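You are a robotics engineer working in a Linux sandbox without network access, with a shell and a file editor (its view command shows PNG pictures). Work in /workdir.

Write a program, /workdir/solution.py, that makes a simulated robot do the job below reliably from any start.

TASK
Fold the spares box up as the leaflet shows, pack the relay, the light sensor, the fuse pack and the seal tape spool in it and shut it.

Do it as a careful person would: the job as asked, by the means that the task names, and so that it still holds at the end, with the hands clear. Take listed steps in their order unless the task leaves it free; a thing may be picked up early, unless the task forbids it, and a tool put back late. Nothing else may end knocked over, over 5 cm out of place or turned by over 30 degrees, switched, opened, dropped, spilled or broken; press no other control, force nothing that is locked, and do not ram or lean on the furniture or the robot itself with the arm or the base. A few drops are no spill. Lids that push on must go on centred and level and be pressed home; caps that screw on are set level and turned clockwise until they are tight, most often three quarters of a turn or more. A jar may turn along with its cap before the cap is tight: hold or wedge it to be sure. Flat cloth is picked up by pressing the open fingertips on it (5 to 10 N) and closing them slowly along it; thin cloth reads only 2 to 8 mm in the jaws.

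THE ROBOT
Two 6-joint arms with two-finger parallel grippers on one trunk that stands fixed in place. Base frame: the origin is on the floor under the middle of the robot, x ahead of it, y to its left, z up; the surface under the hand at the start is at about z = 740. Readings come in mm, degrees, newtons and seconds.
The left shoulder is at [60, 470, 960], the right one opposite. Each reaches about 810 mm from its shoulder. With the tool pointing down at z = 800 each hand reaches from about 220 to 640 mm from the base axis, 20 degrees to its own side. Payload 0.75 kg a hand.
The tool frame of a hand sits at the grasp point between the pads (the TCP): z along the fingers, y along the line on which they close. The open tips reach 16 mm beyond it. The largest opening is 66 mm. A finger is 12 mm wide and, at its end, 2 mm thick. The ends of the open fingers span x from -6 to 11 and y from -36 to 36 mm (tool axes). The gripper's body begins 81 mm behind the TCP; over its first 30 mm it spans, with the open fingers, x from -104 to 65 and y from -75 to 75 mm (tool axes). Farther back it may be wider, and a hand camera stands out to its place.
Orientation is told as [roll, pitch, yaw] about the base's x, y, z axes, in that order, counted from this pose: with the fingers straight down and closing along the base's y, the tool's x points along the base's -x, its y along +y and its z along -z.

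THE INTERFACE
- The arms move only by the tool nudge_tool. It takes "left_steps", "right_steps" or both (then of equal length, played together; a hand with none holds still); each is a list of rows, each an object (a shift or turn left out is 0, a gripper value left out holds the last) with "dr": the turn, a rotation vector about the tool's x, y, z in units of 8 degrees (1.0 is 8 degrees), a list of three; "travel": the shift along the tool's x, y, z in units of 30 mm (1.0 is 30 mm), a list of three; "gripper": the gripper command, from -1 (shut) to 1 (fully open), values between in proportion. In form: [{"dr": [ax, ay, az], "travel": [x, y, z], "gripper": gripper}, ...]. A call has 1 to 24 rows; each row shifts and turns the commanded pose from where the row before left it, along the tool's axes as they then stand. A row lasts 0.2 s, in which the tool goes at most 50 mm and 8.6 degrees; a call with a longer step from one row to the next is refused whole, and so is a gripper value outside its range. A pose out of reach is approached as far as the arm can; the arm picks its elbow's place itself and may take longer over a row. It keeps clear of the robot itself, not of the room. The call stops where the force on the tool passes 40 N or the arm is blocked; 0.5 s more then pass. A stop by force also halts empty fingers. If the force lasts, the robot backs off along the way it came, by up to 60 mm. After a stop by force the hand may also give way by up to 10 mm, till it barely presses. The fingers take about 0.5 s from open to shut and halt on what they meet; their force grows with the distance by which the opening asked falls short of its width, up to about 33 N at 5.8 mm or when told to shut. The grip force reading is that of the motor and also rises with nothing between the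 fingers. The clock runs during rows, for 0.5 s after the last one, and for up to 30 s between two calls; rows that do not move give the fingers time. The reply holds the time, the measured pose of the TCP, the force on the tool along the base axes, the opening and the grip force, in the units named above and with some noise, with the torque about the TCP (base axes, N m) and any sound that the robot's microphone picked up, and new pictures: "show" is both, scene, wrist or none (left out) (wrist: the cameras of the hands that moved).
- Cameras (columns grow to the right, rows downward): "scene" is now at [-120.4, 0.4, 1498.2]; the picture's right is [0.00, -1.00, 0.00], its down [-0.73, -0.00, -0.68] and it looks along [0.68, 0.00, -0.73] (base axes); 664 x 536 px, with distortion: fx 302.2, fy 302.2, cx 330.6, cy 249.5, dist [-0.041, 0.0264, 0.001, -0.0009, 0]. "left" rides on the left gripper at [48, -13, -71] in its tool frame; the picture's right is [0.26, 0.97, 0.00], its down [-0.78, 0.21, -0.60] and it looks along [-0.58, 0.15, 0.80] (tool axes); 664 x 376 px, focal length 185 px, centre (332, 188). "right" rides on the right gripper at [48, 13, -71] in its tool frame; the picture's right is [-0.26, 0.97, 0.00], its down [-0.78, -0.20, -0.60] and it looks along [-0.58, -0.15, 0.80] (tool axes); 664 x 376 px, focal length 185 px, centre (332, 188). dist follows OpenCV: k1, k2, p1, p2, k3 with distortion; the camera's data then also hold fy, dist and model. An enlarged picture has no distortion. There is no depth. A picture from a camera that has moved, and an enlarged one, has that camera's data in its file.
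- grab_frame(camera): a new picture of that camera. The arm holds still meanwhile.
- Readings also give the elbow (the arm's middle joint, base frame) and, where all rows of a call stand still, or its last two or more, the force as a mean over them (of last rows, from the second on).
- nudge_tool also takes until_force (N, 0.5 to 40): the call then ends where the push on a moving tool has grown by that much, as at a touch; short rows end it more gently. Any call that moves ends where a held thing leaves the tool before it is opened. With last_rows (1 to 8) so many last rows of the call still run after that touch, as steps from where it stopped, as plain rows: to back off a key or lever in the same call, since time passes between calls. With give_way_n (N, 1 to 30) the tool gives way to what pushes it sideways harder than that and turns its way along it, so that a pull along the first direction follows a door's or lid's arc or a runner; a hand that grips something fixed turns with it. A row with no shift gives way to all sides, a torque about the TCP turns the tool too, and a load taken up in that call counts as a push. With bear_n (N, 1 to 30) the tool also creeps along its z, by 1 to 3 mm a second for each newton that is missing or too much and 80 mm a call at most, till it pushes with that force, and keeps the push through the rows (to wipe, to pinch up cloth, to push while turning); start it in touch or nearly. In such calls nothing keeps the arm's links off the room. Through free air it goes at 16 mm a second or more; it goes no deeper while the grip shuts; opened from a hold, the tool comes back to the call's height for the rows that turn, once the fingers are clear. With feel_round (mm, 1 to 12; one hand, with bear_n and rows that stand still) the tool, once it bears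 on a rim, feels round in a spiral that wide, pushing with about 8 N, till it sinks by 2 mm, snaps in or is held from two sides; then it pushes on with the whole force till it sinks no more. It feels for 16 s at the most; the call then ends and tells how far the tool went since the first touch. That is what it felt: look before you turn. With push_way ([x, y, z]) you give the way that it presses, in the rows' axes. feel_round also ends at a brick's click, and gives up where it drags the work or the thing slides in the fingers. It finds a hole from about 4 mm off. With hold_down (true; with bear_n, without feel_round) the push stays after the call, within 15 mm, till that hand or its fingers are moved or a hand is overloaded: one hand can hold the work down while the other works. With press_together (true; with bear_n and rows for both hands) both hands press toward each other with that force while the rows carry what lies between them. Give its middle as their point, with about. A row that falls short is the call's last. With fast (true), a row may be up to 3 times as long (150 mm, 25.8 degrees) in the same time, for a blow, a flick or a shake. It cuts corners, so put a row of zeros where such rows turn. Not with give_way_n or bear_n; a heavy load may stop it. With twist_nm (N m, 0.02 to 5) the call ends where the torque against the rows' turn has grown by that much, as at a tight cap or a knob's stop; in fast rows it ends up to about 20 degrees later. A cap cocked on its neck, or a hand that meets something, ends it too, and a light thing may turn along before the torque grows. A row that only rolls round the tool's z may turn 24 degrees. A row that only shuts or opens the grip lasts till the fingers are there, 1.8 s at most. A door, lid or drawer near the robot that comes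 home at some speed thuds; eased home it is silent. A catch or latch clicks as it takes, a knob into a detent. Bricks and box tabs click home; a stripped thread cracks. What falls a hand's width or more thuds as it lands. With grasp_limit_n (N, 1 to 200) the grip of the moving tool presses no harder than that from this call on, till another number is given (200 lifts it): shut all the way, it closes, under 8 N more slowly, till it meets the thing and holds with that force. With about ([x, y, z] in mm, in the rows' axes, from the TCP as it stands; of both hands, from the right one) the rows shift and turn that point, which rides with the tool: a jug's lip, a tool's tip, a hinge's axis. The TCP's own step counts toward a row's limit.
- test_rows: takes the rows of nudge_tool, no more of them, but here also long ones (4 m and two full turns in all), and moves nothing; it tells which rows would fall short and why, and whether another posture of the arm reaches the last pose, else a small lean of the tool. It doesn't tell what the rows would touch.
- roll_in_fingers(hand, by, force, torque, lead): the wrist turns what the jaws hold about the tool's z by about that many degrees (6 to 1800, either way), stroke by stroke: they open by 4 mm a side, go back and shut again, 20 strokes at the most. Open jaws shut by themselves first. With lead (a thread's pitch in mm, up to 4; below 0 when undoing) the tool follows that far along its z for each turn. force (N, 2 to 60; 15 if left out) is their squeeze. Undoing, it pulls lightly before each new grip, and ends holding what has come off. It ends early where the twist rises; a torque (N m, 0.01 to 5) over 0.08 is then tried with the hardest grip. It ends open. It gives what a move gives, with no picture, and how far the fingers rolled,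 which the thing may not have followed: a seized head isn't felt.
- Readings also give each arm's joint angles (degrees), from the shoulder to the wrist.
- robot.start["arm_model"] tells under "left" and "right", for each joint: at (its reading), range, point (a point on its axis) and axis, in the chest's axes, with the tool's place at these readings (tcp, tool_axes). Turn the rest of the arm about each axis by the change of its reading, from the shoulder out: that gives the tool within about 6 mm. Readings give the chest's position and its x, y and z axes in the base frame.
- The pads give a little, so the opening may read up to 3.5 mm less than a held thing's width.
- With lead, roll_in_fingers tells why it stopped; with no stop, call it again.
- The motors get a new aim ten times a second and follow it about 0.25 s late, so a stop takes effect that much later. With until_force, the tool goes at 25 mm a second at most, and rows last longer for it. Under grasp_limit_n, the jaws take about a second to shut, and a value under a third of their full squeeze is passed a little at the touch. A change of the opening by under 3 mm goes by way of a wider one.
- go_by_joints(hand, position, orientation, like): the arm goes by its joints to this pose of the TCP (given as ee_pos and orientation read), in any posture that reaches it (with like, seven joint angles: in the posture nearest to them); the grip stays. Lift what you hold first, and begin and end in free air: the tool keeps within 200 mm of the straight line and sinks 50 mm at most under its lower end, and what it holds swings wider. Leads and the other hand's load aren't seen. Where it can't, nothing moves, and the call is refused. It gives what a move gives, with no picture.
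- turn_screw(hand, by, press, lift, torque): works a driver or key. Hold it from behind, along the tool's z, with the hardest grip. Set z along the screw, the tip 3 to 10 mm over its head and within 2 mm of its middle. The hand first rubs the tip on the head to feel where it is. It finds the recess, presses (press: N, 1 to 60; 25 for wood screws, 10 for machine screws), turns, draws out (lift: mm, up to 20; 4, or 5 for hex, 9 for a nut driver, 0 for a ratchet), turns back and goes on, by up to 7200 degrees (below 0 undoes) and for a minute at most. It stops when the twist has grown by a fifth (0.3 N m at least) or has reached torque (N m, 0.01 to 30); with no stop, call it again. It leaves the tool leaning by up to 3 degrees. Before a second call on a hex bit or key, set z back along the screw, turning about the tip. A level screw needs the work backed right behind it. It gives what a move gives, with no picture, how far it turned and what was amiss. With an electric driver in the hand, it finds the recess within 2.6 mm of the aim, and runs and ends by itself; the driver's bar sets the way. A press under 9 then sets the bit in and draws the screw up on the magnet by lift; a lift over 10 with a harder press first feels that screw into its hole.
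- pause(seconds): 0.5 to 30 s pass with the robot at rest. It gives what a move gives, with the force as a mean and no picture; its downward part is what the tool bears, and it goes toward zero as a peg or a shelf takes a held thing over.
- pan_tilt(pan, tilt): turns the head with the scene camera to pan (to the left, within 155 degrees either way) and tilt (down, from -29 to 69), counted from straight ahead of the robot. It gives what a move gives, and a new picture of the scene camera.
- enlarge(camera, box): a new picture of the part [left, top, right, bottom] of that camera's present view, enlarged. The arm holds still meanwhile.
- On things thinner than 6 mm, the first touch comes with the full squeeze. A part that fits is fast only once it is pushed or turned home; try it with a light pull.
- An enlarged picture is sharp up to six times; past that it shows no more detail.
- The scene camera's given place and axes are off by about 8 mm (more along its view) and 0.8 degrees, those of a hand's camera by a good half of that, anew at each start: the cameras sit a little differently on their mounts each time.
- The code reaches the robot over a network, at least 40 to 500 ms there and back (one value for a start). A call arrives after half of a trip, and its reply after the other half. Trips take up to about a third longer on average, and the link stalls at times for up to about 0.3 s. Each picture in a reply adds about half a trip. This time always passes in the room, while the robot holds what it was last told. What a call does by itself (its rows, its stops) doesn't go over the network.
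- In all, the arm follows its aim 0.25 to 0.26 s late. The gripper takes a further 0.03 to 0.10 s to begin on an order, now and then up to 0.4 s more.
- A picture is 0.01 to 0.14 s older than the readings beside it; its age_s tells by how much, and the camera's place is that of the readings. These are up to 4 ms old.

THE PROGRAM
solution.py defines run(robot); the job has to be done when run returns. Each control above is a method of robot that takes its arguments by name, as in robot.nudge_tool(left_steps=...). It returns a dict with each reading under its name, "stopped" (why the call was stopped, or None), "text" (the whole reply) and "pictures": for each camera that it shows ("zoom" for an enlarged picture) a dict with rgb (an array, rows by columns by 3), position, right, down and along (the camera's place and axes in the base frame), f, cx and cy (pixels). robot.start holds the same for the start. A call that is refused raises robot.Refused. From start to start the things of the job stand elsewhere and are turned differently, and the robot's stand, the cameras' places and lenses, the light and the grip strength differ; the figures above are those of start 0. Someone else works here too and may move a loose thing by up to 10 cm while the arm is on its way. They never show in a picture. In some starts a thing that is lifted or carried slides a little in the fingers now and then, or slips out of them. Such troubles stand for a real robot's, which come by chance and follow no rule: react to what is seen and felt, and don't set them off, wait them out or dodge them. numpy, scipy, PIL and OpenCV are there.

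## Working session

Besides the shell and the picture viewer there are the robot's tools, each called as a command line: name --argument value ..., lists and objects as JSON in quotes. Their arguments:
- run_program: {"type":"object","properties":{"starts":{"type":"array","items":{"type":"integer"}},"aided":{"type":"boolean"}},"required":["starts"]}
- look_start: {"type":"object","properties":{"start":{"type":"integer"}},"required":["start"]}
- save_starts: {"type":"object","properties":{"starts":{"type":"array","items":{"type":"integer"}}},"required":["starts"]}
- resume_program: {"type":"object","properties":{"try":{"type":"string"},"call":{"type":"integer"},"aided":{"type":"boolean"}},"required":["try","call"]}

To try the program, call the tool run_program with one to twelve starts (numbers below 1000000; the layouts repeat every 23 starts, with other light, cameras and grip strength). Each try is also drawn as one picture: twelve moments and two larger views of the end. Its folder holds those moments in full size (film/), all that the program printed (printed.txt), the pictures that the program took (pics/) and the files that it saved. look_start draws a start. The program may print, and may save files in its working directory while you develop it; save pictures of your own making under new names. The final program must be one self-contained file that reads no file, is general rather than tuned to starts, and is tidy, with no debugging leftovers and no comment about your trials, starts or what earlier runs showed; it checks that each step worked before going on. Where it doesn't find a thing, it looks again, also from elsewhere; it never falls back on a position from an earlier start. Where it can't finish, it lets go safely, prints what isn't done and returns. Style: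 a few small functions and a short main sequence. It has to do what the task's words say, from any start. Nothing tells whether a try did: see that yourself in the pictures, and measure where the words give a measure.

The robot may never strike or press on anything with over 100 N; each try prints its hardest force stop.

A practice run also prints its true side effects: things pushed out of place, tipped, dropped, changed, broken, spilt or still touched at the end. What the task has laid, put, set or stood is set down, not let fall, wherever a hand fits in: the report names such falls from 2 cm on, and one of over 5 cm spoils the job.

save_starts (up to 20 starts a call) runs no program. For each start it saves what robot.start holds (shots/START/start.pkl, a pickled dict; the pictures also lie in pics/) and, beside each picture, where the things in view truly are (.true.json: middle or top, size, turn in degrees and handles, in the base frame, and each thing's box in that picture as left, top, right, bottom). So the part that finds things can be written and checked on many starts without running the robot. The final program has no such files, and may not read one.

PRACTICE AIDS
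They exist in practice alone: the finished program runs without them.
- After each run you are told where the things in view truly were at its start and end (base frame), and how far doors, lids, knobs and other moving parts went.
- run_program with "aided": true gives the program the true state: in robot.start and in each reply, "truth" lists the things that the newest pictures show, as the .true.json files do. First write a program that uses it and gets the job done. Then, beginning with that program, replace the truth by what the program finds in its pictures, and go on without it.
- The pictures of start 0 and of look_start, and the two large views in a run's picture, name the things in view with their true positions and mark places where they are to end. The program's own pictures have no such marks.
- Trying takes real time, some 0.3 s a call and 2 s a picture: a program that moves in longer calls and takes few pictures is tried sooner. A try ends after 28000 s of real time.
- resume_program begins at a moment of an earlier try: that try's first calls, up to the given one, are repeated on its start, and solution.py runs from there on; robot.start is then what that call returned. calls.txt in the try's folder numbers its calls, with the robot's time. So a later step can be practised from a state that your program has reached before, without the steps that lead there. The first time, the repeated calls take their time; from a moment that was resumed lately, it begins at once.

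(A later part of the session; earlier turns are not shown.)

```bash
cd /workdir && cat src/a.py
```

```text
"""Fold the spares box, pack the four spares in it and shut it.

Lengths are in mm, angles in degrees, forces in newtons. Box coordinates start under the middle
of the box's floor: u runs towards the robot, v towards the lid and w upwards.
"""
from collections import namedtuple
from functools import partial
from itertools import product

import cv2
import numpy as np
from scipy.ndimage import map_coordinates
from scipy.optimize import least_squares, minimize
from scipy.spatial.transform import Rotation


class Trouble(Exception):
    """A move or a check went wrong; the step can be tried again."""


class Unfinished(Exception):
    """A step has used up its tries."""


# ---------------------------------------------------------------- geometry

def vec(*values):
    return np.array(values, float)


TABLE = 740.0
ZERO, U, V, UP, DOWN = vec(0, 0, 0), vec(1, 0, 0), vec(0, 1, 0), vec(0, 0, 1), vec(0, 0, -1)
norm = np.linalg.norm


def turn(axis, angle=1.0):
    """Matrix of the turn about an axis, or of a rotation vector."""
    return cv2.Rodrigues(np.radians(axis * angle))[0]


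def turn_vector(matrix):
    return Rotation.from_matrix(matrix).as_rotvec(degrees=True)


def wrap(angle):
    return (angle + 180) % 360 - 180


def bearing(direction):
    return np.degrees(np.arctan2(direction[1], direction[0]))


def slant(tilt, towards):
    """The direction that leans from straight down by tilt towards a bearing."""
    return turn(UP, towards) @ turn(V, -tilt) @ DOWN


def tool_axes(z, x):
    """Tool axes with the fingers along z and the camera as nearly towards x as can be."""
    x = x - z * (x @ z)
    x = x / norm(x)
    return np.stack([x, np.cross(z, x), z], 1)


def leaning(tilt, towards):
    """Tool axes for leaning fingers that close level, with the camera underneath."""
    return tool_axes(slant(tilt, towards), turn(UP, towards) @ -U)


# The point between the fingertips, the tool's axes, the force to exert and the jaws' opening.
Pose = namedtuple("Pose", "tip axes push gap", defaults=(ZERO, 0.0))


def raised(pose, height):
    return pose._replace(tip=pose.tip + UP * height, push=ZERO)


def between(a, b, t):
    """The pose a share t of the way from a to b; the opening changes in steps of over 3 mm."""
    steps = max(1, int(abs(b.gap - a.gap) / 3.3))
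    return Pose(a.tip + (b.tip - a.tip) * t, a.axes @ turn(turn_vector(a.axes.T @ b.axes), t),
                a.push + (b.push - a.push) * t, a.gap + (b.gap - a.gap) * round(steps * t) / steps)


def rows_between(a, b, step):
    """Number of rows that keeps shift, turn and change of force gentle."""
    turning = norm(turn_vector(a.axes.T @ b.axes)) / 6 + norm(b.push - a.push) / 4.5
    return int(np.ceil(max(1, norm(b.tip - a.tip) / step, turning) - 1e-6))


# ---------------------------------------------------------------- arms

class Arm:
    """Kinematics of one arm, with the sag, friction and give of its soft joints."""

    LOW, HIGH = vec(-175, -104, 2, -175, -105, -175), vec(175, 70, 178, 175, 126, 175)
    GIVE = vec(.9, .3, .3, 1.5, .5, 4) / 1000     # degrees per N mm
    UPPER, FORE, HAND = vec(59.55, 0, 300), 300, 216
    TIP = vec(0, 0, 16)                           # fingertips, from the robot's grasp point
    UPRIGHT = np.diag([-1., 1, -1])
    # The outermost points of the gripper's body, its camera and the wrist, from the fingertips.
    HULL = vec((15, 75, -112), (-15, 75, -112), (15, -75, -112), (-15, -75, -112), (-104, 0, -116), (65, 0, -100),
               (40, 0, -216), (-40, 0, -216), (0, 40, -216), (0, -40, -216))

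    def __init__(self, name, side):
        self.name, self.side = name, side
        self.shoulder = vec(60, 470 * side, 960)
        self.signs = vec(-1, 1, 1, -1, 1, -1) if side > 0 else np.ones(6)
        self.rest = Pose(vec(330, 260 * side, 1090), self.UPRIGHT)
        self.errors = np.zeros(15)   # joint offsets, camera shift, camera turn, base shift
        self.goal = self.rest
        self.joints = self.heading = self.command = None
        self.loaded = False

    def chain(self, q):
        """Points on the joints' axes, those axes, the tip and the tool's axes."""
        base = turn(UP, q[0])
        upper = base @ turn(V, q[1])
        fore = upper @ turn(V, q[2])
        twist = fore @ turn(UP, q[3])
        tool = twist @ turn(V, q[4]) @ turn(UP, q[5])
        elbow = self.shoulder + upper @ self.UPPER
        wrist = elbow + fore[:, 2] * self.FORE
        return (np.array([self.shoulder, self.shoulder, elbow, wrist, wrist, wrist]),
                np.array([UP, base[:, 1], base[:, 1], fore[:, 2], twist[:, 1], tool[:, 2]]),
                wrist + tool[:, 2] * self.HAND, tool)

    def jacobian(self, q):
        points, axes, tip, _ = self.chain(q)
        return np.hstack([np.cross(axes, tip - points), axes]).T

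    def true_place(self, q, errors=None):
        """Where tip and tool axes really are when the joints read q."""
        errors = self.errors if errors is None else errors
        tip, axes = self.chain(q + errors[:6])[2:]
        return tip + errors[12:], axes

    def camera(self, q, mount, errors=None):
        """Where the hand's camera really is, and its axes, from its nominal place on the tool."""
        errors = self.errors if errors is None else errors
        tip, axes = self.true_place(q, errors)
        return tip + axes @ (mount[0] + errors[6:9]), axes @ turn(errors[9:12]) @ mount[1]

    def postures(self, pose):
        """Both sets of joint readings that give a pose; none if it is out of reach."""
        wrist = pose.tip - self.errors[12:] - pose.axes[:, 2] * self.HAND - self.shoulder
        a, b, d = norm(self.UPPER), self.FORE, norm(wrist)
        if d >= a + b:
            return []
        pan, slope = bearing(wrist), np.degrees(np.arccos(wrist[2] / d))
        upper = slope - np.degrees(np.arccos((a * a + d * d - b * b) / (2 * a * d))
                                   + np.arctan2(self.UPPER[0], self.UPPER[2]))
        fore = slope + np.degrees(np.arccos((b * b + d * d - a * a) / (2 * b * d)))
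        m = (turn(UP, pan) @ turn(V, fore)).T @ pose.axes
        twist, roll = bearing(m[:, 2]), bearing((-m[2, 0], m[2, 1]))
        bend = np.degrees(np.arccos(np.clip(m[2, 2], -1, 1)))
        return [vec(pan, upper, fore - upper, *wrap(q)) - self.errors[:6]
                for q in (vec(twist, bend, roll), vec(twist + 180, -bend, roll + 180))]

    def margin(self, q):
        """Degrees to the nearest joint limit or to a straight wrist."""
        return min((q - self.LOW).min(), (self.HIGH - q).min(), abs(q[4]) - 5)

    def nearest(self, pose, q):
        return min(self.postures(pose), key=lambda p: np.abs(p - q).sum(), default=None)

    def plan(self, poses):
        """The margin left along a path, and the posture to start it in."""
        path = list(poses[:1])
        for a, b in zip(poses, poses[1:]):
            n = rows_between(a._replace(push=ZERO), b._replace(push=ZERO), 40)
            path += [between(a, b, (i + 1) / n) for i in range(n)]
        best = -90, None
        for flipped, first in enumerate(self.postures(path[0])):
            q, room = first, 15
            for pose in path:
                before, q = q, self.nearest(pose, q)
                if q is None:
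                    return -90, None
                room = min(room, self.margin(q), 35 - np.abs(q - before).max())
            if room - 3 * flipped > best[0]:
                best = room - 3 * flipped, first
        return best

    def lag(self, q):
        """How far the joints come to rest from their command, through weight and friction."""
        _, axes, _, tool = self.chain(q)
        upper, fore = np.sin(np.radians([q[1] + 11.2, q[1] + q[2]]))
        hand = axes @ np.cross(tool[:, 2], DOWN)
        sag = vec(0, .63 * upper + .78 * fore + .22 * hand[1], .59 * fore + .2 * hand[1],
                  .4 * hand[3], .4 * hand[4], 0)
        return sag - vec(.2, .4 + .5 * upper, .47, .18, .17, .24) * self.heading

    def aim_at(self, q, pose):
        """Note and return the command (grasp point, axes) under which the arm settles at q."""
        give = self.GIVE * (self.jacobian(q)[:3].T @ pose.push)
        tip, axes = self.chain(q - self.lag(q) + give)[2:]
        self.joints, self.goal, self.command = q, pose, (tip - axes @ self.TIP, axes)
        return self.command

    def row_to(self, pose):
        """The next row of nudge_tool."""
        q = self.nearest(pose, self.joints)
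        if q is None or (q < self.LOW).any() or (q > self.HIGH).any():
            raise Trouble(f"the {self.name} arm does not reach")
        self.heading = np.clip(self.heading + (q - self.joints) / .12, -1, 1)
        (point, axes), gap = self.command, self.goal.gap
        new_point, new_axes = self.aim_at(q, pose)
        row = {"travel": list(axes.T @ (new_point - point) / 30),
               "dr": list(turn_vector(axes.T @ new_axes) / 8)}
        return row if pose.gap == gap else dict(row, gripper=pose.gap / 33 - 1)

    def read(self, reply):
        """The joint readings, sharpened by the reading of the tool's pose."""
        axes = Rotation.from_euler("xyz", reply[self.name + "_orientation"], degrees=True)
        axes = axes.as_matrix() @ self.UPRIGHT
        tip = reply[self.name + "_ee_pos"] + axes @ self.TIP
        q = np.delete(reply[self.name + "_joint angles"], 2) * self.signs
        weights = vec(1, 1, 1, 150, 150, 150)
        for _ in range(2):
            now, now_axes = self.chain(q)[2:]
            miss = np.r_[tip - now, np.radians(turn_vector(axes @ now_axes.T))] * weights
            jac = np.radians(self.jacobian(q)) * weights[:, None]
            q = q + np.linalg.solve(jac.T @ jac + .05 * np.eye(6), jac.T @ miss)
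        return q

    def restart(self, reply):
        """Take the command to be where the arm now stands, as the robot does after a stop."""
        self.joints, self.heading = self.read(reply), np.zeros(6)
        tip, axes = self.chain(self.joints)[2:]
        self.command = tip - axes @ self.TIP, axes
        self.goal = Pose(*self.true_place(self.joints), ZERO, self.goal.gap)


class Hands:
    """Moves the two arms and keeps the robot's latest readings."""

    def __init__(self, robot):
        self.robot, self.reply = robot, robot.start
        self.arms = Arm("left", 1), Arm("right", -1)
        self.clicks = 0
        for arm in self.arms:
            arm.goal = arm.goal._replace(gap=66)
            arm.restart(self.reply)

    def call(self, control, **arguments):
        try:
            self.reply = getattr(self.robot, control)(**arguments)
        except self.robot.Refused as why:
            raise Trouble(f"refused: {why}") from why
        self.clicks += self.reply["text"].count("click")
        if self.reply["stopped"]:
            raise Trouble(self.reply["stopped"].split(" (the readings")[0])

    def other(self, arm):
        return self.arms[arm is self.arms[0]]

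    def tip(self, arm):
        return arm.true_place(arm.read(self.reply))[0]

    def gap(self, arm):
        return self.reply[arm.name + "_finger_gap"]

    def move(self, ways, step=12, rest=0, **options):
        """Lead each arm in ways through its poses along straight lines, all in step."""
        rows = {arm: [] for arm in ways}
        for poses in zip(*ways.values()):
            n = max(rows_between(arm.goal, pose, step) for arm, pose in zip(ways, poses))
            for arm, pose in zip(ways, poses):
                start = arm.goal
                rows[arm] += [arm.row_to(between(start, pose, (i + 1) / n)) for i in range(n)]
        rows = {arm.name + "_steps": steps + [{}] * rest for arm, steps in rows.items()}
        for i in range(0, max(map(len, rows.values())), 24):
            self.call("nudge_tool", **options, **{name: steps[i:i + 24] for name, steps in rows.items()})

    def go(self, arm, *poses, **pace):
        self.move({arm: poses}, **pace)

    def grip(self, arm, gap):
        """Set the jaws' opening and return what they then measure."""
        if gap != arm.goal.gap:
            self.go(arm, arm.goal._replace(gap=gap), rest=3)
        return self.gap(arm)

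    def lift(self, arm, height=80):
        self.go(arm, raised(arm.goal, 0), raised(arm.goal, height), step=20)

    def travel(self, arm, *poses):
        """Go by the joints to the first pose, in a posture from which the others can follow.

        Where that would swing the hand low, it goes by way of its resting place.
        """
        room, q = arm.plan(poses)
        if room < 0:
            raise Trouble(f"the {arm.name} arm does not reach")
        heights = [arm.chain(joints)[2][2] for joints in np.linspace(arm.joints, q, 12)]
        if min(heights) < min(heights[0] - 15, heights[-1] - 15, TABLE + 100):
            self.swing(arm, arm.rest, arm.plan([arm.rest])[1])
        self.swing(arm, poses[0], q)
        self.grip(arm, poses[0].gap)

    def swing(self, arm, pose, q):
        arm.heading = np.clip((q - arm.joints) / 2, -1, 1)
        point, axes = arm.aim_at(q, pose._replace(gap=arm.goal.gap))
        angles = Rotation.from_matrix(axes @ arm.UPRIGHT).as_euler("xyz", degrees=True)
        self.call("go_by_joints", hand=arm.name, position=list(point), orientation=list(angles),
                  like=list(np.insert(q * arm.signs, 2, 0)))

    def hover(self, arm, *poses, height=80):
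        self.travel(arm, raised(poses[0], height), *poses)

    def park(self):
        """Take both hands, the higher one first, out of the scene camera's way."""
        for arm in sorted(self.arms, key=lambda arm: -arm.goal.tip[2]):
            if norm(arm.goal.tip - arm.rest.tip) > 1:
                self.travel(arm, arm.rest._replace(gap=arm.goal.gap))

    def press(self, arm, force):
        """Push down harder or softer till the hand reads that force."""
        for _ in range(4):
            missing = force - self.reply[arm.name + "_contact_force"][2]
            if abs(missing) < 1.5:
                break
            self.go(arm, arm.goal._replace(push=arm.goal.push + DOWN * missing), rest=1)

    def work(self, arm, *poses, **pace):
        """Move one hand while the other, which holds the box down, braces against its push."""
        holder = self.other(arm)
        braced = [holder.goal._replace(push=vec(*-pose.push[:2] / 2, holder.goal.push[2]))
                  for pose in poses]
        self.move({arm: poses, holder: braced}, **pace)

    def trace(self, arm, poses, step, most):
        """Work through poses one by one, learning the push that keeps the tip on them."""
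        extra = ZERO
        for pose in poses:
            push = pose.push + extra
            push = push * min(1, most / (norm(push) + 1e-6))
            self.work(arm, pose._replace(push=push), step=step)
            jac = arm.jacobian(arm.joints)[:3]
            softness = np.radians(jac * arm.GIVE) @ jac.T + .3 * np.eye(3)
            more = .7 * np.linalg.solve(softness, pose.tip - self.tip(arm))
            extra = push - pose.push + more * min(1, 4 / (norm(more) + 1e-6))

    def recover(self):
        for _ in range(3):
            try:
                self.let_go()
                return self.park()
            except Trouble as why:
                print(f"letting go: {why}")
        raise Unfinished("getting the hands clear")

    def let_go(self):
        """After trouble: set down what is carried, open pinching jaws and rise clear."""
        for arm in self.arms:
            arm.restart(self.reply)
        for arm in self.arms:
            if self.gap(arm) > 1.5:
                if arm.loaded:
                    self.set_down(arm)
                gap = min(66, self.gap(arm) + (12 if arm.loaded else 36))
                self.go(arm, arm.goal._replace(gap=gap), rest=3, grasp_limit_n=200)
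            arm.loaded = False
            if arm.goal.tip[2] < TABLE + 100:
                self.lift(arm, TABLE + 110 - arm.goal.tip[2])

    def set_down(self, arm):
        """Lower the hand till what it carries touches something."""
        way = arm.goal.axes.T @ DOWN * (arm.goal.tip[2] - TABLE - 4) / 24 / 30
        self.reply = self.robot.nudge_tool(until_force=8, **{arm.name + "_steps": [{"travel": list(way)}] * 24})
        arm.restart(self.reply)
```

```bash
cd /workdir && cat src/b.py
```

```text
# ---------------------------------------------------------------- the box and the spares

def strip(v0, v1, half0, half1=None):
    """Corners of a panel that lies across the blank, its hinge first."""
    half1 = half1 or half0
    return [(-half0, v0), (half0, v0), (half1, v1), (-half1, v1)]


def blank_panels():
    """Each panel's parent and its corners on the flat blank, its hinge first."""
    panels = {"floor": (None, strip(-71.6, 71.6, 86.6)),
              "front wall": ("floor", strip(-71.6, -119.6, 85.5)),
              "wall top": ("front wall", strip(-119.6, -126.4, 83.7)),
              "inner wall": ("wall top", strip(-126.4, -173.7, 83.7, 81)),
              "back wall": ("floor", strip(71.6, 119.6, 85.5)),
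              "lid": ("back wall", strip(119.6, 252.7, 82)),
              "flap": ("lid", strip(252.7, 291.7, 76.8, 65.7))}
    for end, sign in ("near", 1), ("far", -1):
        side = end + " side"
        for name, parent, corners in (
                ("side", "floor", [(86.6, -68.2), (86.6, 68.2), (134.6, 68.2), (134.6, -68.2)]),
                ("front ear", side, [(132.5, -68.2), (90.5, -68.2), (90.5, -128.5), (122, -128.5), (132.5, -109.7)]),
                ("back ear", side, [(132.5, 68.2), (90.5, 68.2), (90.5, 123), (122, 123), (132.5, 103.4)]),
                ("wing", "lid", [(82, 245), (82, 126.4), (95, 132), (109, 148), (122, 171), (122, 229.7)])):
            panels[f"{end} {name}"] = parent, [(u * sign, v) for u, v in corners]
    return {name: (parent, np.array([(u, v, 1.5) for u, v in corners]))
            for name, (parent, corners) in panels.items()}


def edges_of(corners):
    """Start, end and outward normal of each edge of a flat panel."""
    for a, b in zip(corners, np.roll(corners, -1, 0)):
        normal = np.cross(b - a, UP) / norm(b - a)
        yield a, b, normal * np.sign(normal @ (a - corners.mean(0)))


def on_blank(point):
    return any(cv2.pointPolygonTest(np.float32(corners[:, :2]), tuple(point[:2]), False) > 0
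               for _, corners in PANELS.values())


PANELS = blank_panels()
HINGES = {name: np.cross(UP, next(edges_of(corners))[2]) for name, (_, corners) in PANELS.items()}
CUTS = {name: np.array([edge for edge in edges_of(corners) if not on_blank((edge[0] + edge[1]) / 2 + edge[2])])
        .reshape(-1, 3, 3) for name, (_, corners) in PANELS.items()}


class Box:
    """Where the box lies (x, y and the bearing of its v axis) and how far each fold is turned."""

    def __init__(self, place, angles=None):
        self.place = vec(*place[:2], wrap(place[2]))
        self.angles = dict(angles or dict.fromkeys(PANELS, 0.))
        self.origin = vec(*self.place[:2], TABLE)
        v = turn(UP, self.place[2]) @ U
        self.axes = np.stack([np.cross(v, UP) * -np.sign(v[1]), v, UP], 1)

    def point(self, u, v, w=0):
        return self.origin + self.axes @ vec(u, v, w)

    def spot(self, place):
        """Box coordinates of a place on the table."""
        return (vec(*place[:2], TABLE) - self.origin) @ self.axes

    def panels(self):
        """For each panel the matrix and shift that take it from the flat blank into the room."""
        placed = {None: (self.axes, self.origin)}
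        for name, (parent, corners) in PANELS.items():
            matrix, shift = placed[parent]
            folded = matrix @ turn(HINGES[name], self.angles[name])
            placed[name] = folded, shift + (matrix - folded) @ corners[0]
        del placed[None]
        return placed

    def pose(self, point, z, x=DOWN, push=ZERO, gap=0, finger=ZERO, edge=None):
        """The pose that puts the lower corner of the fingertips at a point in box coordinates.

        With finger, it is the inner face of the finger on that side; edge picks another spot
        along the fingertip's width.
        """
        axes = tool_axes(self.axes @ z, self.axes @ x)
        if edge is None:
            edge = 5 if abs(axes[2, 0]) < .1 else 11 if axes[2, 0] < 0 else -1
        offset = vec(edge, np.sign(axes[:, 1] @ self.axes @ finger) * gap / 2, 0)
        return Pose(self.point(*point) - axes @ offset, axes, self.axes @ push, gap)

    def distance(self, other):
        """How far the blank's ends lie from those of another box."""
        return max(norm(self.point(0, v) - other.point(0, v)) for v in (-100, 200))


def block(length, width, height):
    return np.array([(x * length / 2, y * width / 2, z * height) for x in (-1, 1) for y in (-1, 1) for z in (0, 1)])


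def disc(diameter, height):
    return np.array([turn(UP, a) @ vec(diameter / 2, 0, height) for a in range(0, 360, 15)])


# Hue range and shape of the coloured part, width in the jaws and place (u, v) in the box.
Spare = namedtuple("Spare", "name hues shape width slot")
SPARES = (Spare("relay", (10, 28), block(33, 27, 21), 27, (0, -19)),
          Spare("light sensor", (205, 235), block(45, 30, 18), 30, (-44, -12)),
          Spare("fuse pack", (115, 160), block(50, 32, 19), 32, (44, -13)),
          Spare("seal tape spool", (-12, 9), disc(50, 17), 50, (-6, 35)))


# ---------------------------------------------------------------- seeing

def best_fit(score, start, spread):
    """The values near start at which score is highest."""
    for scale in 1, .15:
        simplex = start + np.vstack([0 * spread, np.diag(spread * scale)])
        start = minimize(lambda x: -score(x), start, method="Nelder-Mead",
                         options={"initial_simplex": simplex, "xatol": .1, "fatol": np.inf}).x
    return start


class View:
    """A picture, its camera's place and what its colours tell."""

    def __init__(self, picture, camera=None):
        self.position, self.axes = camera or (
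            picture["position"], np.stack([picture[k] for k in ("right", "down", "along")], 1))
        self.focal, self.centre = picture["f"], vec(picture["cx"], picture["cy"])
        rgb = picture["rgb"].astype(np.float32)
        pale = rgb.min(2)
        rgb /= np.median(rgb[pale >= np.percentile(pale, 90)], 0)
        hue, self.saturation, self.value = cv2.split(cv2.cvtColor(rgb, cv2.COLOR_RGB2HSV))
        self.hue = (hue + 60) % 360 - 60
        self.warmth = cv2.GaussianBlur(rgb[..., 0] - rgb[..., 2], (0, 0), .8)
        # self.card is 1 on card, -1 on the table and 0 on anything else; self.cuts marks thin dark lines.
        card = np.clip((self.saturation - .18) / .1, -1, 1)
        other = (card > 0) & ((self.hue < 27) | (self.hue > 55))
        lit = np.clip((self.value - np.where(card > 0, .2, .42)) / .1, 0, 1)
        self.card = np.float32(np.where(other, 0, card) * lit)
        self.shades = np.log(self.value[self.card > .5])
        around = cv2.morphologyEx(self.value, cv2.MORPH_CLOSE, np.ones((9, 9)))
        self.cuts = cv2.GaussianBlur((around - self.value) / (around + .2), (0, 0), 1.2) - .08

    def pixels(self, points, camera=None):
        position, axes = camera or (self.position, self.axes)
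        seen = (points - position) @ axes
        return seen[..., :2] / np.maximum(seen[..., 2:], 1) * self.focal + self.centre

    def spot(self, pixel, height=0):
        """The point at a height above the table that a pixel shows."""
        ray = self.axes @ vec(*(pixel - self.centre) / self.focal, 1)
        return self.position + ray * (TABLE + height - self.position[2]) / ray[2]

    def fine(self, points):
        """Pixels in the sixteenths that OpenCV draws with."""
        return np.int32(np.round(self.pixels(points) * 16))

    def cover(self, solids):
        """The mask of the pixels that some convex solids cover."""
        mask = np.zeros(self.card.shape, np.uint8)
        for corners in solids:
            cv2.fillConvexPoly(mask, cv2.convexHull(self.fine(corners)), 1, shift=4)
        return mask

    def match(self, box):
        """How well a box's outline and its dark cut edges agree with the picture."""
        slabs, lines = [], np.zeros(self.card.shape, np.uint8)
        for name, (matrix, shift) in box.panels().items():
            corners = PANELS[name][1] @ matrix.T + shift
            slabs.append(np.vstack([corners + matrix[:, 2] * 1.5, corners - matrix[:, 2] * 1.5]))
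            cuts = CUTS[name] @ matrix.T
            facing = cuts[:, 2] @ (self.position - corners[0]) > .2 * norm(self.position - corners[0])
            cv2.polylines(lines, list(self.fine(cuts[facing, :2] + shift)), False, 1, shift=4)
        return np.vdot(self.card, self.cover(slabs)) + 12 * np.vdot(self.cuts, lines)

    def shading(self, box):
        """How well the card's brightness is explained by giving each panel one shade."""
        faces = [PANELS[name][1] @ matrix.T + shift for name, (matrix, shift) in box.panels().items()]
        labels = np.zeros(self.card.shape, np.uint8)
        for i in np.argsort([face.mean(0) @ vec(-.1, 0, 1) for face in faces]):
            cv2.fillConvexPoly(labels, self.fine(faces[i]), int(i + 1), shift=4)
        labels = labels[self.card > .5]
        return (np.bincount(labels, self.shades) ** 2 / np.maximum(np.bincount(labels), 1)).sum()

    def likeness(self, box):
        return self.match(box) + self.shading(box)

    def fit_place(self, box, spread):
        place = best_fit(lambda x: self.match(Box(x, box.angles)), box.place, vec(1, 1, .35) * spread)
        return Box(place, box.angles)

    def fit_folds(self, box, names):
        """The box with the named folds turned alike to where they match best."""
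        def turned(angle):
            return Box(box.place, {**box.angles, **dict.fromkeys(names, angle)})
        rough = max(range(-45 if "ear" in names[0] else 0, 150, 3), key=lambda a: self.likeness(turned(a)))
        return max([box] + [turned(rough + d) for d in range(-2, 3)], key=self.likeness)

    def fit_lid(self, box):
        """The box with its place, back wall and lid fitted together, from open to shut."""
        def posed(x):
            return Box(x[:3], {**box.angles, "back wall": x[3], "lid": x[4]})
        return max((posed(best_fit(lambda x: self.match(posed(x)), vec(*box.place, *angles), vec(12, 12, 5, 10, 10)))
                    for angles in ((90, 90), (70, 70), (45, 45), (15, 0))), key=self.likeness)

    def fit_box(self, box, folds=()):
        """The box as this picture shows it; folds are groups of panels that may have turned."""
        for names in folds:
            box = self.fit_folds(box, names)
        box = self.fit_place(box, 12)
        for names in folds:
            box = self.fit_folds(box, names)
        return self.fit_place(box, 2) if folds else box

    def agreement(self, box):
        """The share of the box's plainly seen outline area that is card in the picture."""
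        mask = self.cover(PANELS[name][1] @ matrix.T + shift for name, (matrix, shift) in box.panels().items())
        return np.vdot(self.card > 0, mask * 1.) / max(np.vdot(np.abs(self.card) > 0, mask * 1.), mask.sum() / 3, 1)

    def blobs(self, hues):
        """Convex masks of the patches in a range of hues."""
        colour = ((self.hue > hues[0]) & (self.hue < hues[1]) & (self.value > .2)
                  & (self.saturation > (.5 if hues[1] < 30 else .25)))
        colour = cv2.morphologyEx(np.uint8(colour), cv2.MORPH_CLOSE, np.ones((5, 5)))
        hulls = map(cv2.convexHull, cv2.findContours(colour, cv2.RETR_EXTERNAL, cv2.CHAIN_APPROX_SIMPLE)[0])
        return [cv2.fillConvexPoly(np.zeros_like(colour), hull, 1) for hull in hulls if cv2.contourArea(hull) > 30]

    def find(self, spare, near=None):
        """x, y and bearing of a spare on the table or in the box, or None."""
        ground = np.where(self.saturation > .2, (abs(self.hue - 40) < 15) & (self.value > .12), self.value > .3)
        best, found = .15, None
        for blob in self.blobs(spare.hues):
            spot = self.spot(np.argwhere(blob).mean(0)[::-1], 12)
            if 180 < spot[0] < 800 and abs(spot[1]) < 560 and (near is None or norm(spot[:2] - near[:2]) < 130):
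                size = blob.sum() / max(self.cover([spare.shape + vec(*spot[:2], TABLE)]).sum(), 1)
                around = ground[cv2.dilate(blob, np.ones((13, 13))) > blob].mean()
                cut_off = blob.sum() > blob[1:-1, 1:-1].sum()
                merit = min(size, 1 / size) * min(around / .6, 1) / (3 if cut_off else 1)
                if merit > best:
                    best, found = merit, (blob, spot)
        return found and self.fit_spare(spare, *found)

    def fit_spare(self, spare, blob, spot):
        evidence = cv2.GaussianBlur(np.float32(np.where(blob, 1, -np.clip(self.value * 3, .3, 1))), (0, 0), 1)

        def score(x):
            return np.vdot(evidence, self.cover([spare.shape @ turn(UP, x[2]).T + vec(*x[:2], TABLE)]))
        return max((best_fit(score, vec(*spot[:2], angle), vec(4, 4, 20)) for angle in (0, 45, 90, 135)), key=score)

    def bright(self, xs, ys):
        """Whether the points of a grid at the table's height are as bright as the table."""
        column, row = self.pixels(np.array([[(x, y, TABLE) for y in ys] for x in xs], float)).transpose(2, 0, 1)
        return map_coordinates(self.value, [row, column], order=1, mode="nearest") > .45

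    def table_edges(self):
        """The least x at which the table is seen right across the middle, and the y of its left edge."""
        near = self.bright(range(150, 400), range(-200, 201, 10)).mean(1) > .9
        beyond = self.bright(range(350, 600, 5), range(300, 520)).mean(0) < .4
        return 150 + np.argmax(near), 300 + np.argmax(np.r_[beyond, True])

    def aim(self, box):
        """Turn the camera till the box's outline roughly matches the picture."""
        axes = self.axes

        def score(x):
            self.axes = axes @ turn(x)
            return self.match(box)
        self.axes = axes @ turn(best_fit(score, ZERO, vec(4, 4, 4)))

    def edges_near(self, pixels, across, reach):
        """Where card gives way to table on lines across some pixels, and which of these finds are clear."""
        def sample(image, at):
            return map_coordinates(image, [at[..., 1], at[..., 0]], order=1, mode="nearest")

        offsets = np.arange(-reach - 2, reach + 2.1, .5)
        profile = sample(self.warmth, pixels[:, None] + offsets[:, None] * across[:, None])
        drop = profile[:, :-4] - profile[:, 4:]
        peak = drop[:, 1:-1].argmax(1) + 1
        before, top, after = (drop[np.arange(len(drop)), peak + d] for d in (-1, 0, 1))
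        fraction = np.clip((before - after) / np.minimum(before - 2 * top + after, -1e-6) / 2, -1, 1)
        edge = pixels + (offsets[peak + 2] + fraction / 2)[:, None] * across
        unhidden = sample(self.value, edge + 7 * across) > .7 * sample(self.value, edge - 3 * across)
        inside = (edge > 3).all(1) & (edge < np.subtract(self.warmth.shape[::-1], 4)).all(1)
        return edge, (top > .06) & unhidden & inside

    def fit_blank(self, box):
        """The camera's place that fits the flat blank's edges in the picture, and its covariance.

        Returns None if too little of the outline is found.
        """
        points, normals = BLANK_RIM @ box.axes.T + box.origin, BLANK_NORMALS @ box.axes.T

        def seen(x, points):
            return self.pixels(points, shifted(self.position, self.axes, x))

        def misses(y):
            return np.r_[((seen(y, points) - edge) * across).sum(1)[good], (y - x) * .02]

        x = np.zeros(6)
        for reach in 30, 15, 8, 4, 3:
            start = seen(x, points)
            across = (seen(x, points + np.cross(normals, UP)) - start) @ vec((0, -1), (1, 0))
            across *= np.sign(((seen(x, points + normals) - start) * across).sum(1))[:, None]
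            across /= norm(across, axis=1)[:, None] + 1e-9
            edge, good = self.edges_near(start, across, reach)
            if good.sum() < 70:
                return None
            fit = least_squares(misses, x, loss="cauchy", f_scale=reach / 6)
            x = fit.x
        if (np.abs(fit.fun[:-6]) < 1).mean() < .8:
            return None
        return shifted(self.position, self.axes, x), np.linalg.inv(fit.jac.T @ fit.jac)


def shifted(position, axes, x):
    """A camera shifted along and turned about its own axes; a unit of turn is 1 mm at 300 mm."""
    return position + axes @ x[:3], axes @ turn(np.degrees(x[3:] / 300))


def blank_rim():
    """Points on the upper edge of the flat blank's outline, and its outward normals there."""
    rim = [(a + (b - a) * s / norm(b - a) + UP * 1.5, normal)
           for name, cuts in CUTS.items() for a, b, normal in cuts
           if not on_blank((a + b) / 2 + 8 * normal) and not ("wing" in name and min(a[1], b[1]) < 170)
           for s in np.arange(3, norm(b - a) - 2.9, 4)]
    return np.array([(p, n) for p, n in rim if not (p[1] < -170 and 28 < abs(p[0]) < 67)]).transpose(1, 0, 2)


BLANK_RIM, BLANK_NORMALS = blank_rim()
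```

```bash
cd /workdir && sed -n 1,440p src/c.py
```

```text
class Job(Hands):
    """The hands, together with what the cameras have shown."""

    def __init__(self, robot):
        super().__init__(robot)
        self.wide = View(robot.start["pictures"]["scene"])
        self.camera = self.box = self.table_edge = self.table_side = None
        self.station = None   # x and y at which the box is worked on, and how far it may lie from there

    @property
    def front(self):
        """The arm on the side of the front wall."""
        return self.arms[int(self.box.place[2] > 0)]

    @property
    def back(self):
        return self.other(self.front)

    def inward(self, arm):
        """The sign of v in which an arm reaches across the box."""
        return 1 if arm is self.front else -1

    def clearance(self, pose):
        """How far a hand keeps from the robot's base, the cabinet left of the table and the leaflet."""
        x, y, z = (pose.tip + Arm.HULL @ pose.axes.T).T
        foot, middle = max(615, self.table_edge + 385), self.table_side - 460
        leaflet = np.maximum(foot + (z - TABLE) / 5 - x, abs(y - middle) - 215)
        return np.min([np.maximum(x - 195, z - 830), self.table_side + 35 - y, leaflet])

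    def room(self, arm, *poses):
        """Degrees left in the joints along a path, or half millimetres round the hand; 10 is ample."""
        return min(arm.plan(poses)[0], min(map(self.clearance, poses)) / 2, 10)

    def scene(self, points):
        """An enlarged view of the scene camera that takes in some points."""
        pixels = self.wide.pixels(np.array(points, float))
        size = np.tile(self.wide.card.shape[::-1], 2)
        box = np.clip(np.r_[pixels.min(0), pixels.max(0)], 0, size - 1)
        return View(self.robot.enlarge(camera="scene", box=[int(b) for b in box])["pictures"]["zoom"], self.camera)

    def overview(self):
        return self.scene([(x, y, TABLE) for x in (170, 780) for y in (-520, 520)])

    def close_up(self):
        ends = [matrix @ PANELS[name][1].mean(0) + shift for name, (matrix, shift) in self.box.panels().items()]
        return self.scene([end + vec(x, y, 0) for end in ends for x in (-85, 85) for y in (-85, 85)])

    def wrist(self, arm):
        """A view of a hand's camera, with the joint readings and the camera's place on the tool."""
        self.call("pause", seconds=.5)
        view, q = View(self.robot.grab_frame(camera=arm.name)["pictures"][arm.name]), arm.read(self.reply)
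        tip, axes = arm.chain(q)[2:]
        mount = axes.T @ (view.position - tip), axes.T @ view.axes
        view.position, view.axes = arm.camera(q, mount)
        return view, q, mount

    def search(self):
        """Find the box anywhere on the table."""
        view = self.overview()
        guesses = ([Box((430, 0, way + d)) for way in (-90, 90) for d in (-30, 0, 30)] if self.box is None else
                   [Box(self.box.place + (0, y, 0), self.box.angles) for y in (-90, 0, 90)])
        self.box = max((view.fit_place(box, 40) for box in guesses), key=view.match)
        return view

    def look(self, *folds):
        """Measure the box and some of its folds; returns how far it lies from where it was thought."""
        before = self.box
        for _ in range(3):
            view, guess = self.close_up(), self.box
            self.box = view.fit_box(guess, [[names] if isinstance(names, str) else names for names in folds])
            if view.agreement(self.box) < .85:
                self.search()
            elif self.box.distance(guess) < 30:
                return self.box.distance(before)
        raise Trouble("the box is not where it can be made out")

    def approach(self, arm, path, height=70):
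        """Hover over the first pose of path(), and follow the box if it has moved meanwhile."""
        for _ in range(3):
            self.hover(arm, *path(), height=height)
            if self.look() < 10:
                return
        raise Trouble("the box does not lie still")


def attempt(job, what, act, done, tries=5, placed=True):
    """Do a step, with the box at its station, till a look shows that it is done."""
    for _ in range(tries):
        if placed and job.station:
            slide(job)
        try:
            act()
            job.park()
        except Trouble as why:
            print(f"{what}: {why}")
            job.recover()
        try:
            if done():
                return
            print(f"{what}: not yet")
        except Trouble as why:
            print(f"{what}: {why}")
    raise Unfinished(what)


# ---------------------------------------------------------------- calibration

# Bearing, tilt and roll of the hand, and how far it stands back from and above the blank's middle.
SURVEY = ((50, 10, 0, 90, 190), (10, 25, 0, 90, 150), (95, 25, 0, 100, 130), (60, 25, -90, 20, 140),
          (100, 40, -60, 90, 110), (50, 25, 70, 60, 150), (20, 35, 110, 60, 110), (50, 40, 150, 110, 110),
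          (60, 30, 0, 130, 90))


def survey(job, arm):
    """Views of the flat blank from many postures of one arm."""
    for towards, tilt, roll, back, height in SURVEY:
        axes = leaning(tilt, -arm.side * towards) @ turn(UP, -arm.side * roll)
        sight = axes @ vec(-.15, arm.side * .1, 1)
        tip = job.box.point(0, 50, height) - turn(UP, bearing(sight)) @ U * back
        for share in np.arange(0, .5, .03):
            pose = Pose(tip + (arm.shoulder - tip) * (share, share, 0), axes, ZERO, 66)
            room, q = arm.plan([pose])
            if room > 8 and q[2] > 30 and q[4] > 0 and job.clearance(pose) > 10:
                job.travel(arm, pose)
                yield (arm, *job.wrist(arm))
                break
    job.park()


def fit_arms(job, shots):
    """Fit the arms' errors (15 values each) and the blank's shift and turn to the views of the blank."""
    seen = []
    for arm, view, q, mount in shots:
        view.position, view.axes = arm.camera(q, mount)
        view.aim(job.box)
        fit = view.fit_blank(job.box)
        if fit:
            seen.append((arm, q, mount, fit[0], np.linalg.cholesky(np.linalg.inv(.3 * (fit[1] + np.eye(6)))).T))
    if min(sum(shot[0] is arm for shot in seen) for arm in job.arms) < 4:
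        raise Trouble("the hands' cameras do not make out the blank")
    spread = np.tile(vec(1, 1, 1, 3, 2, 3, 4, 4, 4, .4, .4, .4, 2, 2, 2), 2)

    def with_blank(x, position, axes):
        turned, origin = turn(UP, x[32]), job.box.origin
        return origin + vec(x[30], x[31], 0) + turned @ (position - origin), turned @ axes

    def misses(x):
        found = [x[:30] / spread]
        for arm, q, mount, camera, weights in seen:
            position, axes = with_blank(x, *camera)
            model_position, model_axes = arm.camera(q, mount, x[:15] if arm.side > 0 else x[15:30])
            found.append(weights @ np.r_[axes.T @ (model_position - position),
                                         np.radians(turn_vector(axes.T @ model_axes)) * 300])
        return np.concatenate(found)

    x = least_squares(misses, np.zeros(33), loss="soft_l1").x
    job.arms[0].errors, job.arms[1].errors = x[:15], x[15:30]
    job.camera = with_blank(x, *job.camera)
    job.box = Box(job.box.place + x[30:])


def calibrate(job):
    """Use the flat blank as a target to bring the scene camera and both arms into one frame."""
    calibrated = False

    def act():
        nonlocal calibrated
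        job.park()
        job.table_edge, job.table_side = job.search().table_edges()
        job.look()
        fit = job.close_up().fit_blank(job.box)
        if fit is None:
            raise Trouble("the scene camera does not make out the blank")
        job.camera = fit[0]
        shots = [shot for arm in job.arms for shot in survey(job, arm)]
        if job.look() > 3:
            raise Trouble("the blank has been moved")
        for _ in range(2):
            fit_arms(job, shots)
        job.table_edge, job.table_side = job.overview().table_edges()
        calibrated = True

    attempt(job, "finding the blank", act, lambda: calibrated)


# ---------------------------------------------------------------- holding and sliding the box

def holding_pose(job, arm, u, v, tilt, swing, w=3, force=0):
    return job.box.pose((u, v, w), slant(tilt, (90 + swing) * job.inward(arm)), push=DOWN * force)


def holding_swing(job, arm, spot):
    """The room left in the joints by the best swing of a holding hand, and that swing."""
    def room(swing):
        pose = holding_pose(job, arm, *spot, swing)
        return min(arm.plan([raised(pose, 70), pose])[0], 8)

    swing = max((0, -20, 20, -40, 40), key=room)
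    return room(swing), swing


def hold(job, arm, *spot, force=26):
    """Press the box down on the table with the shut fingertips at u, v and some tilt."""
    pose = partial(holding_pose, job, arm, *spot, holding_swing(job, arm, spot)[1])
    job.approach(arm, lambda: [pose()])
    job.go(arm, pose(w=12), step=20)
    job.go(arm, pose(w=4), pose(force=.6 * force), step=5)
    job.press(arm, force)
    if job.look() > 12:
        raise Trouble("the box has moved under the hand")


def side_grip(job, arm, sign, v, tilt, box=None, w=26, gap=0, force=0):
    """The pose in which the jaws straddle a standing side."""
    z = slant(tilt, 90 * job.inward(arm))
    return (box or job.box).pose((86.6 * sign, v, w), z, push=DOWN * force, gap=gap, edge=5)


def rim_grip(job, tilt=50, box=None, w=31, gap=0, force=0, back=0):
    """The pose in which the jaws straddle the front wall from the robot's side, clear of the lid's way."""
    z = slant(tilt, 180)
    return (box or job.box).pose(vec(48, -68.2, w) - z * back, z, push=DOWN * force, gap=gap, edge=5)


def take_wall(job, arm, grip, gap=44):
    """Lower the open jaws over a wall and shut them on it."""
    job.approach(arm, lambda: [grip(gap=gap)], height=60)
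    job.go(arm, grip(gap=gap))
    if job.grip(arm, 0) < .5:
        raise Trouble("the jaws have missed the wall")


def wall_grips(job):
    """The ways to take hold of a standing wall: arm, grip and its height."""
    if job.box.angles["inner wall"] > 80:
        return [(job.front, partial(rim_grip, job, tilt), 31) for tilt in (35, 42, 50)]
    signs = [sign for end, sign in ENDS if job.box.angles[end + " side"] > 70]
    if not signs:
        raise Trouble("no wall stands")
    return [(arm, partial(side_grip, job, arm, sign, -25 * job.inward(arm), tilt), 26)
            for tilt, arm, sign in product((25, 38), job.arms, signs)]


def slide(job):
    """Take the box by a standing wall and slide it to its station, square to the robot."""
    x, y, leeway = job.station

    def goal():
        return Box((x, y, 90 * np.sign(job.box.place[2])), job.box.angles)

    def room(choice):
        arm, grip, _ = choice
        return min(arm.plan([raised(grip(), 60), grip(), grip(box=goal())])[0], 10)

    def act():
        arm, grip, w = max(wall_grips(job), key=room)
        take_wall(job, arm, grip)
        #D if RESUME: note(job, 'held', arm, True)
        job.go(arm, grip(w=w + 3), grip(box=goal(), w=w + 3), grip(box=goal(), w=w - 1))
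        job.box = goal()
        #D if RESUME: note(job, 'there', arm, True)
        job.grip(arm, 44)
        #D if RESUME: note(job, 'open', arm, True)
        job.lift(arm, 70)
        #D if RESUME: note(job, 'up', arm, True)

    def done():
        job.look()
        return job.box.distance(goal()) < 1.3 * leeway

    if job.box.distance(goal()) > leeway:
        attempt(job, "sliding the box", act, done, placed=False)


# ---------------------------------------------------------------- creasing flat panels

ENDS = ("near", 1), ("far", -1)

# A panel, the arm that folds it, a point on its hinge, the way to its edge and its width; the way
# the fingers lean along the hinge, by how much, and outwards; the angle to which it is overbent,
# and for how many seconds; and u, v and tilt of the other hand's hold.
Crease = namedtuple("Crease", "panel arm hinge out width along lean splay top wait spot")


def edge_pose(job, fold, angle, lift=0, squeeze=0, away=0, w=0, inset=0, deep=0):
    """The pose in which the inner face of the outer finger meets a panel's edge at some angle."""
    axes, tipped = np.stack([fold.out, fold.along, UP], 1), turn(V, -angle)
    point = (vec(away, 0, 1.5 + w) + tipped @ vec(fold.width - inset, 0, -1.5)
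             + deep * vec(-np.sin(np.radians(fold.splay)), 0, -1))
    return job.box.pose(fold.hinge + axes @ point, axes @ turn(V, fold.splay) @ slant(fold.lean, 90), -fold.along,
                        axes @ tipped @ vec(-squeeze, 0, lift), 66, fold.out)


def feel_table(job, fold):
    """Touch the table beside a panel's edge; returns the crease at the height that was felt."""
    arm, edge = fold.arm, partial(edge_pose, job, fold)
    job.go(arm, edge(0, away=6, w=10), step=20)
    job.go(arm, edge(0, away=5, w=2), edge(0, -2, away=5), step=3)
    return fold._replace(hinge=fold.hinge + UP * np.clip(job.tip(arm)[2] - arm.goal.tip[2], -2, 4))


def pry(job, fold):
    """Dig a fingertip in under a flat panel's cut edge and lift it, so that it stays off the table."""
    arm, edge = fold.arm, partial(edge_pose, job, fold)
    for squeeze, dig in (11, 7), (13, 10), (16, 12):
        job.work(arm, edge(0, -dig, away=4), edge(0, -dig, 3), edge(0, -dig, squeeze), step=2, rest=1)
        #D note(job, f'w{fold.hinge[2]:.1f}', arm)
        job.work(arm, edge(3, 1, squeeze), step=2)
        job.work(arm, *[edge(20 * k, 5 * k, squeeze) for k in (.4, .7, 1)], step=3, rest=2)
        top = 20 + np.clip(np.degrees((arm.goal.tip - job.tip(arm))[2] / fold.width), 0, 5)
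        job.work(arm, edge(top, 5, squeeze), rest=3)
        slip = (arm.goal.tip - job.tip(arm)) @ job.box.axes @ fold.out
        #D note(job, 'up', arm)
        job.work(arm, edge(top, 2.5, 2), edge(top, away=8), edge(0, away=5, w=1.5), step=5)
        if slip < 15:
            return
    raise Trouble("the edge does not lift")


def crease(job, fold):
    """Get under a panel and overbend it, so that it springs back to about upright."""
    arm = fold.arm
    hold(job, job.other(arm), *fold.spot)
    job.hover(arm, edge_pose(job, fold, 0, away=5), edge_pose(job, fold, fold.top))
    fold = feel_table(job, fold)
    if job.box.angles[fold.panel] < 15:
        pry(job, fold)
    edge = partial(edge_pose, job, fold)
    job.work(arm, edge(0, -2, away=4), edge(0, -2, 5, away=-1), edge(12, 3, 7, deep=3), edge(24, 5, 7, deep=4),
             edge(36, 5, 4, deep=6), step=4)
    angles = [a for a in (75, 95, 115, 130, 142, 152) if a < fold.top] + [fold.top] * 2
    job.trace(arm, [edge(55, 4, 2, deep=10)] + [edge(a, 4 + max(0, a - 120) / 9, inset=10) for a in angles], 6, 15)
    job.call("pause", seconds=fold.wait)
    job.work(arm, *[edge(fold.top - d, lift, inset=10) for d, lift in ((15, 4), (40, 2), (60, 0))],
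             edge(fold.top / 2 - 5, away=8))
    job.lift(arm, 70)
    job.lift(job.other(arm))


def room_for(job, fold):
    """Degrees of joint travel, or half millimetres of room on the table, that a crease leaves."""
    start = edge_pose(job, fold, 0, away=5)
    rail = [(start.tip + start.axes @ vec(0, y, -112))[0] for y in (-75, 75)]
    edge = job.box.point(*fold.hinge + fold.out * fold.width)[0]
    return min(fold.arm.plan([raised(start, 80), start, edge_pose(job, fold, fold.top)])[0],
               holding_swing(job, job.other(fold.arm), fold.spot)[0],
               (min(rail) - 215) / 2, (625 - max(rail)) / 2, (edge - job.table_edge) / 2)


def side_creases(job, end, sign):
    """The ways to crease a side, the preferred ones first."""
    for (u, v, spot), arm in product(((0, 10, -35), (30, 30, -35), (30, 10, -55), (30, 55, -10)),
                                     (job.front, job.back)):
        way = job.inward(arm)
        for lean in (30, 42)[::sign]:
            yield Crease(end + " side", arm, vec(86.6 * sign, spot * way, 0), out=U * sign, width=48, along=V * way,
                         lean=lean, splay=9, top=160, wait=8, spot=(u, v * way, 42))


def handiest(job, creases):
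    return max(creases, key=lambda fold: min(room_for(job, fold), 8))


def fold_side(job, end, sign):
    """Stand up the near or the far side."""
    def done():
        job.look(end + " side", end + " front ear", end + " back ear")
        return job.box.angles[end + " side"] > 80

    attempt(job, f"folding the {end} side", lambda: crease(job, handiest(job, side_creases(job, end, sign))), done)


def fold_lid_panel(job, fold, least):
    def done():
        job.look(fold.panel)
        return job.box.angles[fold.panel] > least

    attempt(job, "folding the " + fold.panel, partial(crease, job, fold), done)


# ---------------------------------------------------------------- ears and front wall

def fold_ear(job, end, sign, way):
    """Turn in the ear of the near or far side at the front (way 1) or the back (way -1)."""
    arm, name = (job.front, end + " front ear") if way > 0 else (job.back, end + " back ear")
    mirror = vec(sign, way, 1)

    def pad(angle, force=0, radius=42, away=0):
        hand = turn(UP, -np.clip(angle, 0, 90))
        ear = turn(UP, -angle)
        point = vec(86.6, -68.2, 15) + ear @ vec(1.5 + 6 * abs((hand.T @ ear)[1, 0]) + away, -radius, 0)
        z = turn(V, np.interp(angle, (0, 90, 140), (8, 0, -20))) @ slant(27, 90)
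        return job.box.pose(mirror * point, mirror * z, mirror * (hand @ -V), mirror * (ear @ -U * force), 50,
                            mirror * (hand @ U), edge=5)

    def act():
        hold(job, job.other(arm), -32 * sign, *((35, 38) if way > 0 else (-15, 32)), force=20)
        start = pad(-40, radius=38, away=8)
        job.hover(arm, start, pad(45), pad(90), pad(162), height=60)
        job.go(arm, start, step=15)
        job.work(arm, pad(-10, 1), pad(20, 2), pad(50, 2))
        job.trace(arm, [pad(a, 2.5) for a in (80, 105, 130, 150, 162, 162)], 10, 7)
        job.call("pause", seconds=4)
        job.work(arm, pad(140, 1), pad(115), pad(95), pad(90, away=10))
        job.lift(arm, 70)
        job.lift(job.other(arm))

    def done():
        job.look(name, end + " side")
        return job.box.angles[name] > 78

    attempt(job, "turning in the " + name, act, done)


def under_front(job, angle, lift=0, radius=84, w=0, gap=0, u=0):
    """The pose of the finger under the strip that makes the front wall, raised by some angle."""
    tipped, tilt = turn(U, -angle), np.interp(angle, (0, 90), (35, 25))
    point = vec(u, -71.6, 1.5 + w) + tipped @ vec(0, -radius, -4)
    return job.box.pose(point, slant(tilt, 90), U, tipped @ UP * lift, gap, V)


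def over_front(job, angle, gap, force):
    """The pose of the finger that rolls the inner wall over the top of the standing front wall."""
    tipped, tilt = turn(U, -angle), np.interp(angle, (30, 90, 120), (25, 5, 0))
    point = (vec(0, -71.6, 49.5) + turn(U, -min(angle * .8, 90)) @ UP * 6.8
             + tipped @ vec(0, -1.5 - 2 * max(0, tipped[2, 2]), 32))
    return job.box.pose(point, slant(tilt, 90), U, tipped @ V * force, gap, V, edge=5)


def start_front(job):
    """Lift the box by a side, get a finger under the front strip and bend it up a little."""
    arm, holder = job.front, job.back
    side, under = partial(side_grip, job, holder, 1, -20, 25), partial(under_front, job, u=55)

    def act():
        take_wall(job, holder, side)
        job.hover(arm, under(0, radius=125, w=12), under(45), height=60)
        job.go(arm, under(0, radius=125, w=12), step=15)
        job.go(holder, side(w=62), step=8)
        job.go(arm, under(0, radius=86, w=12), step=8)
```

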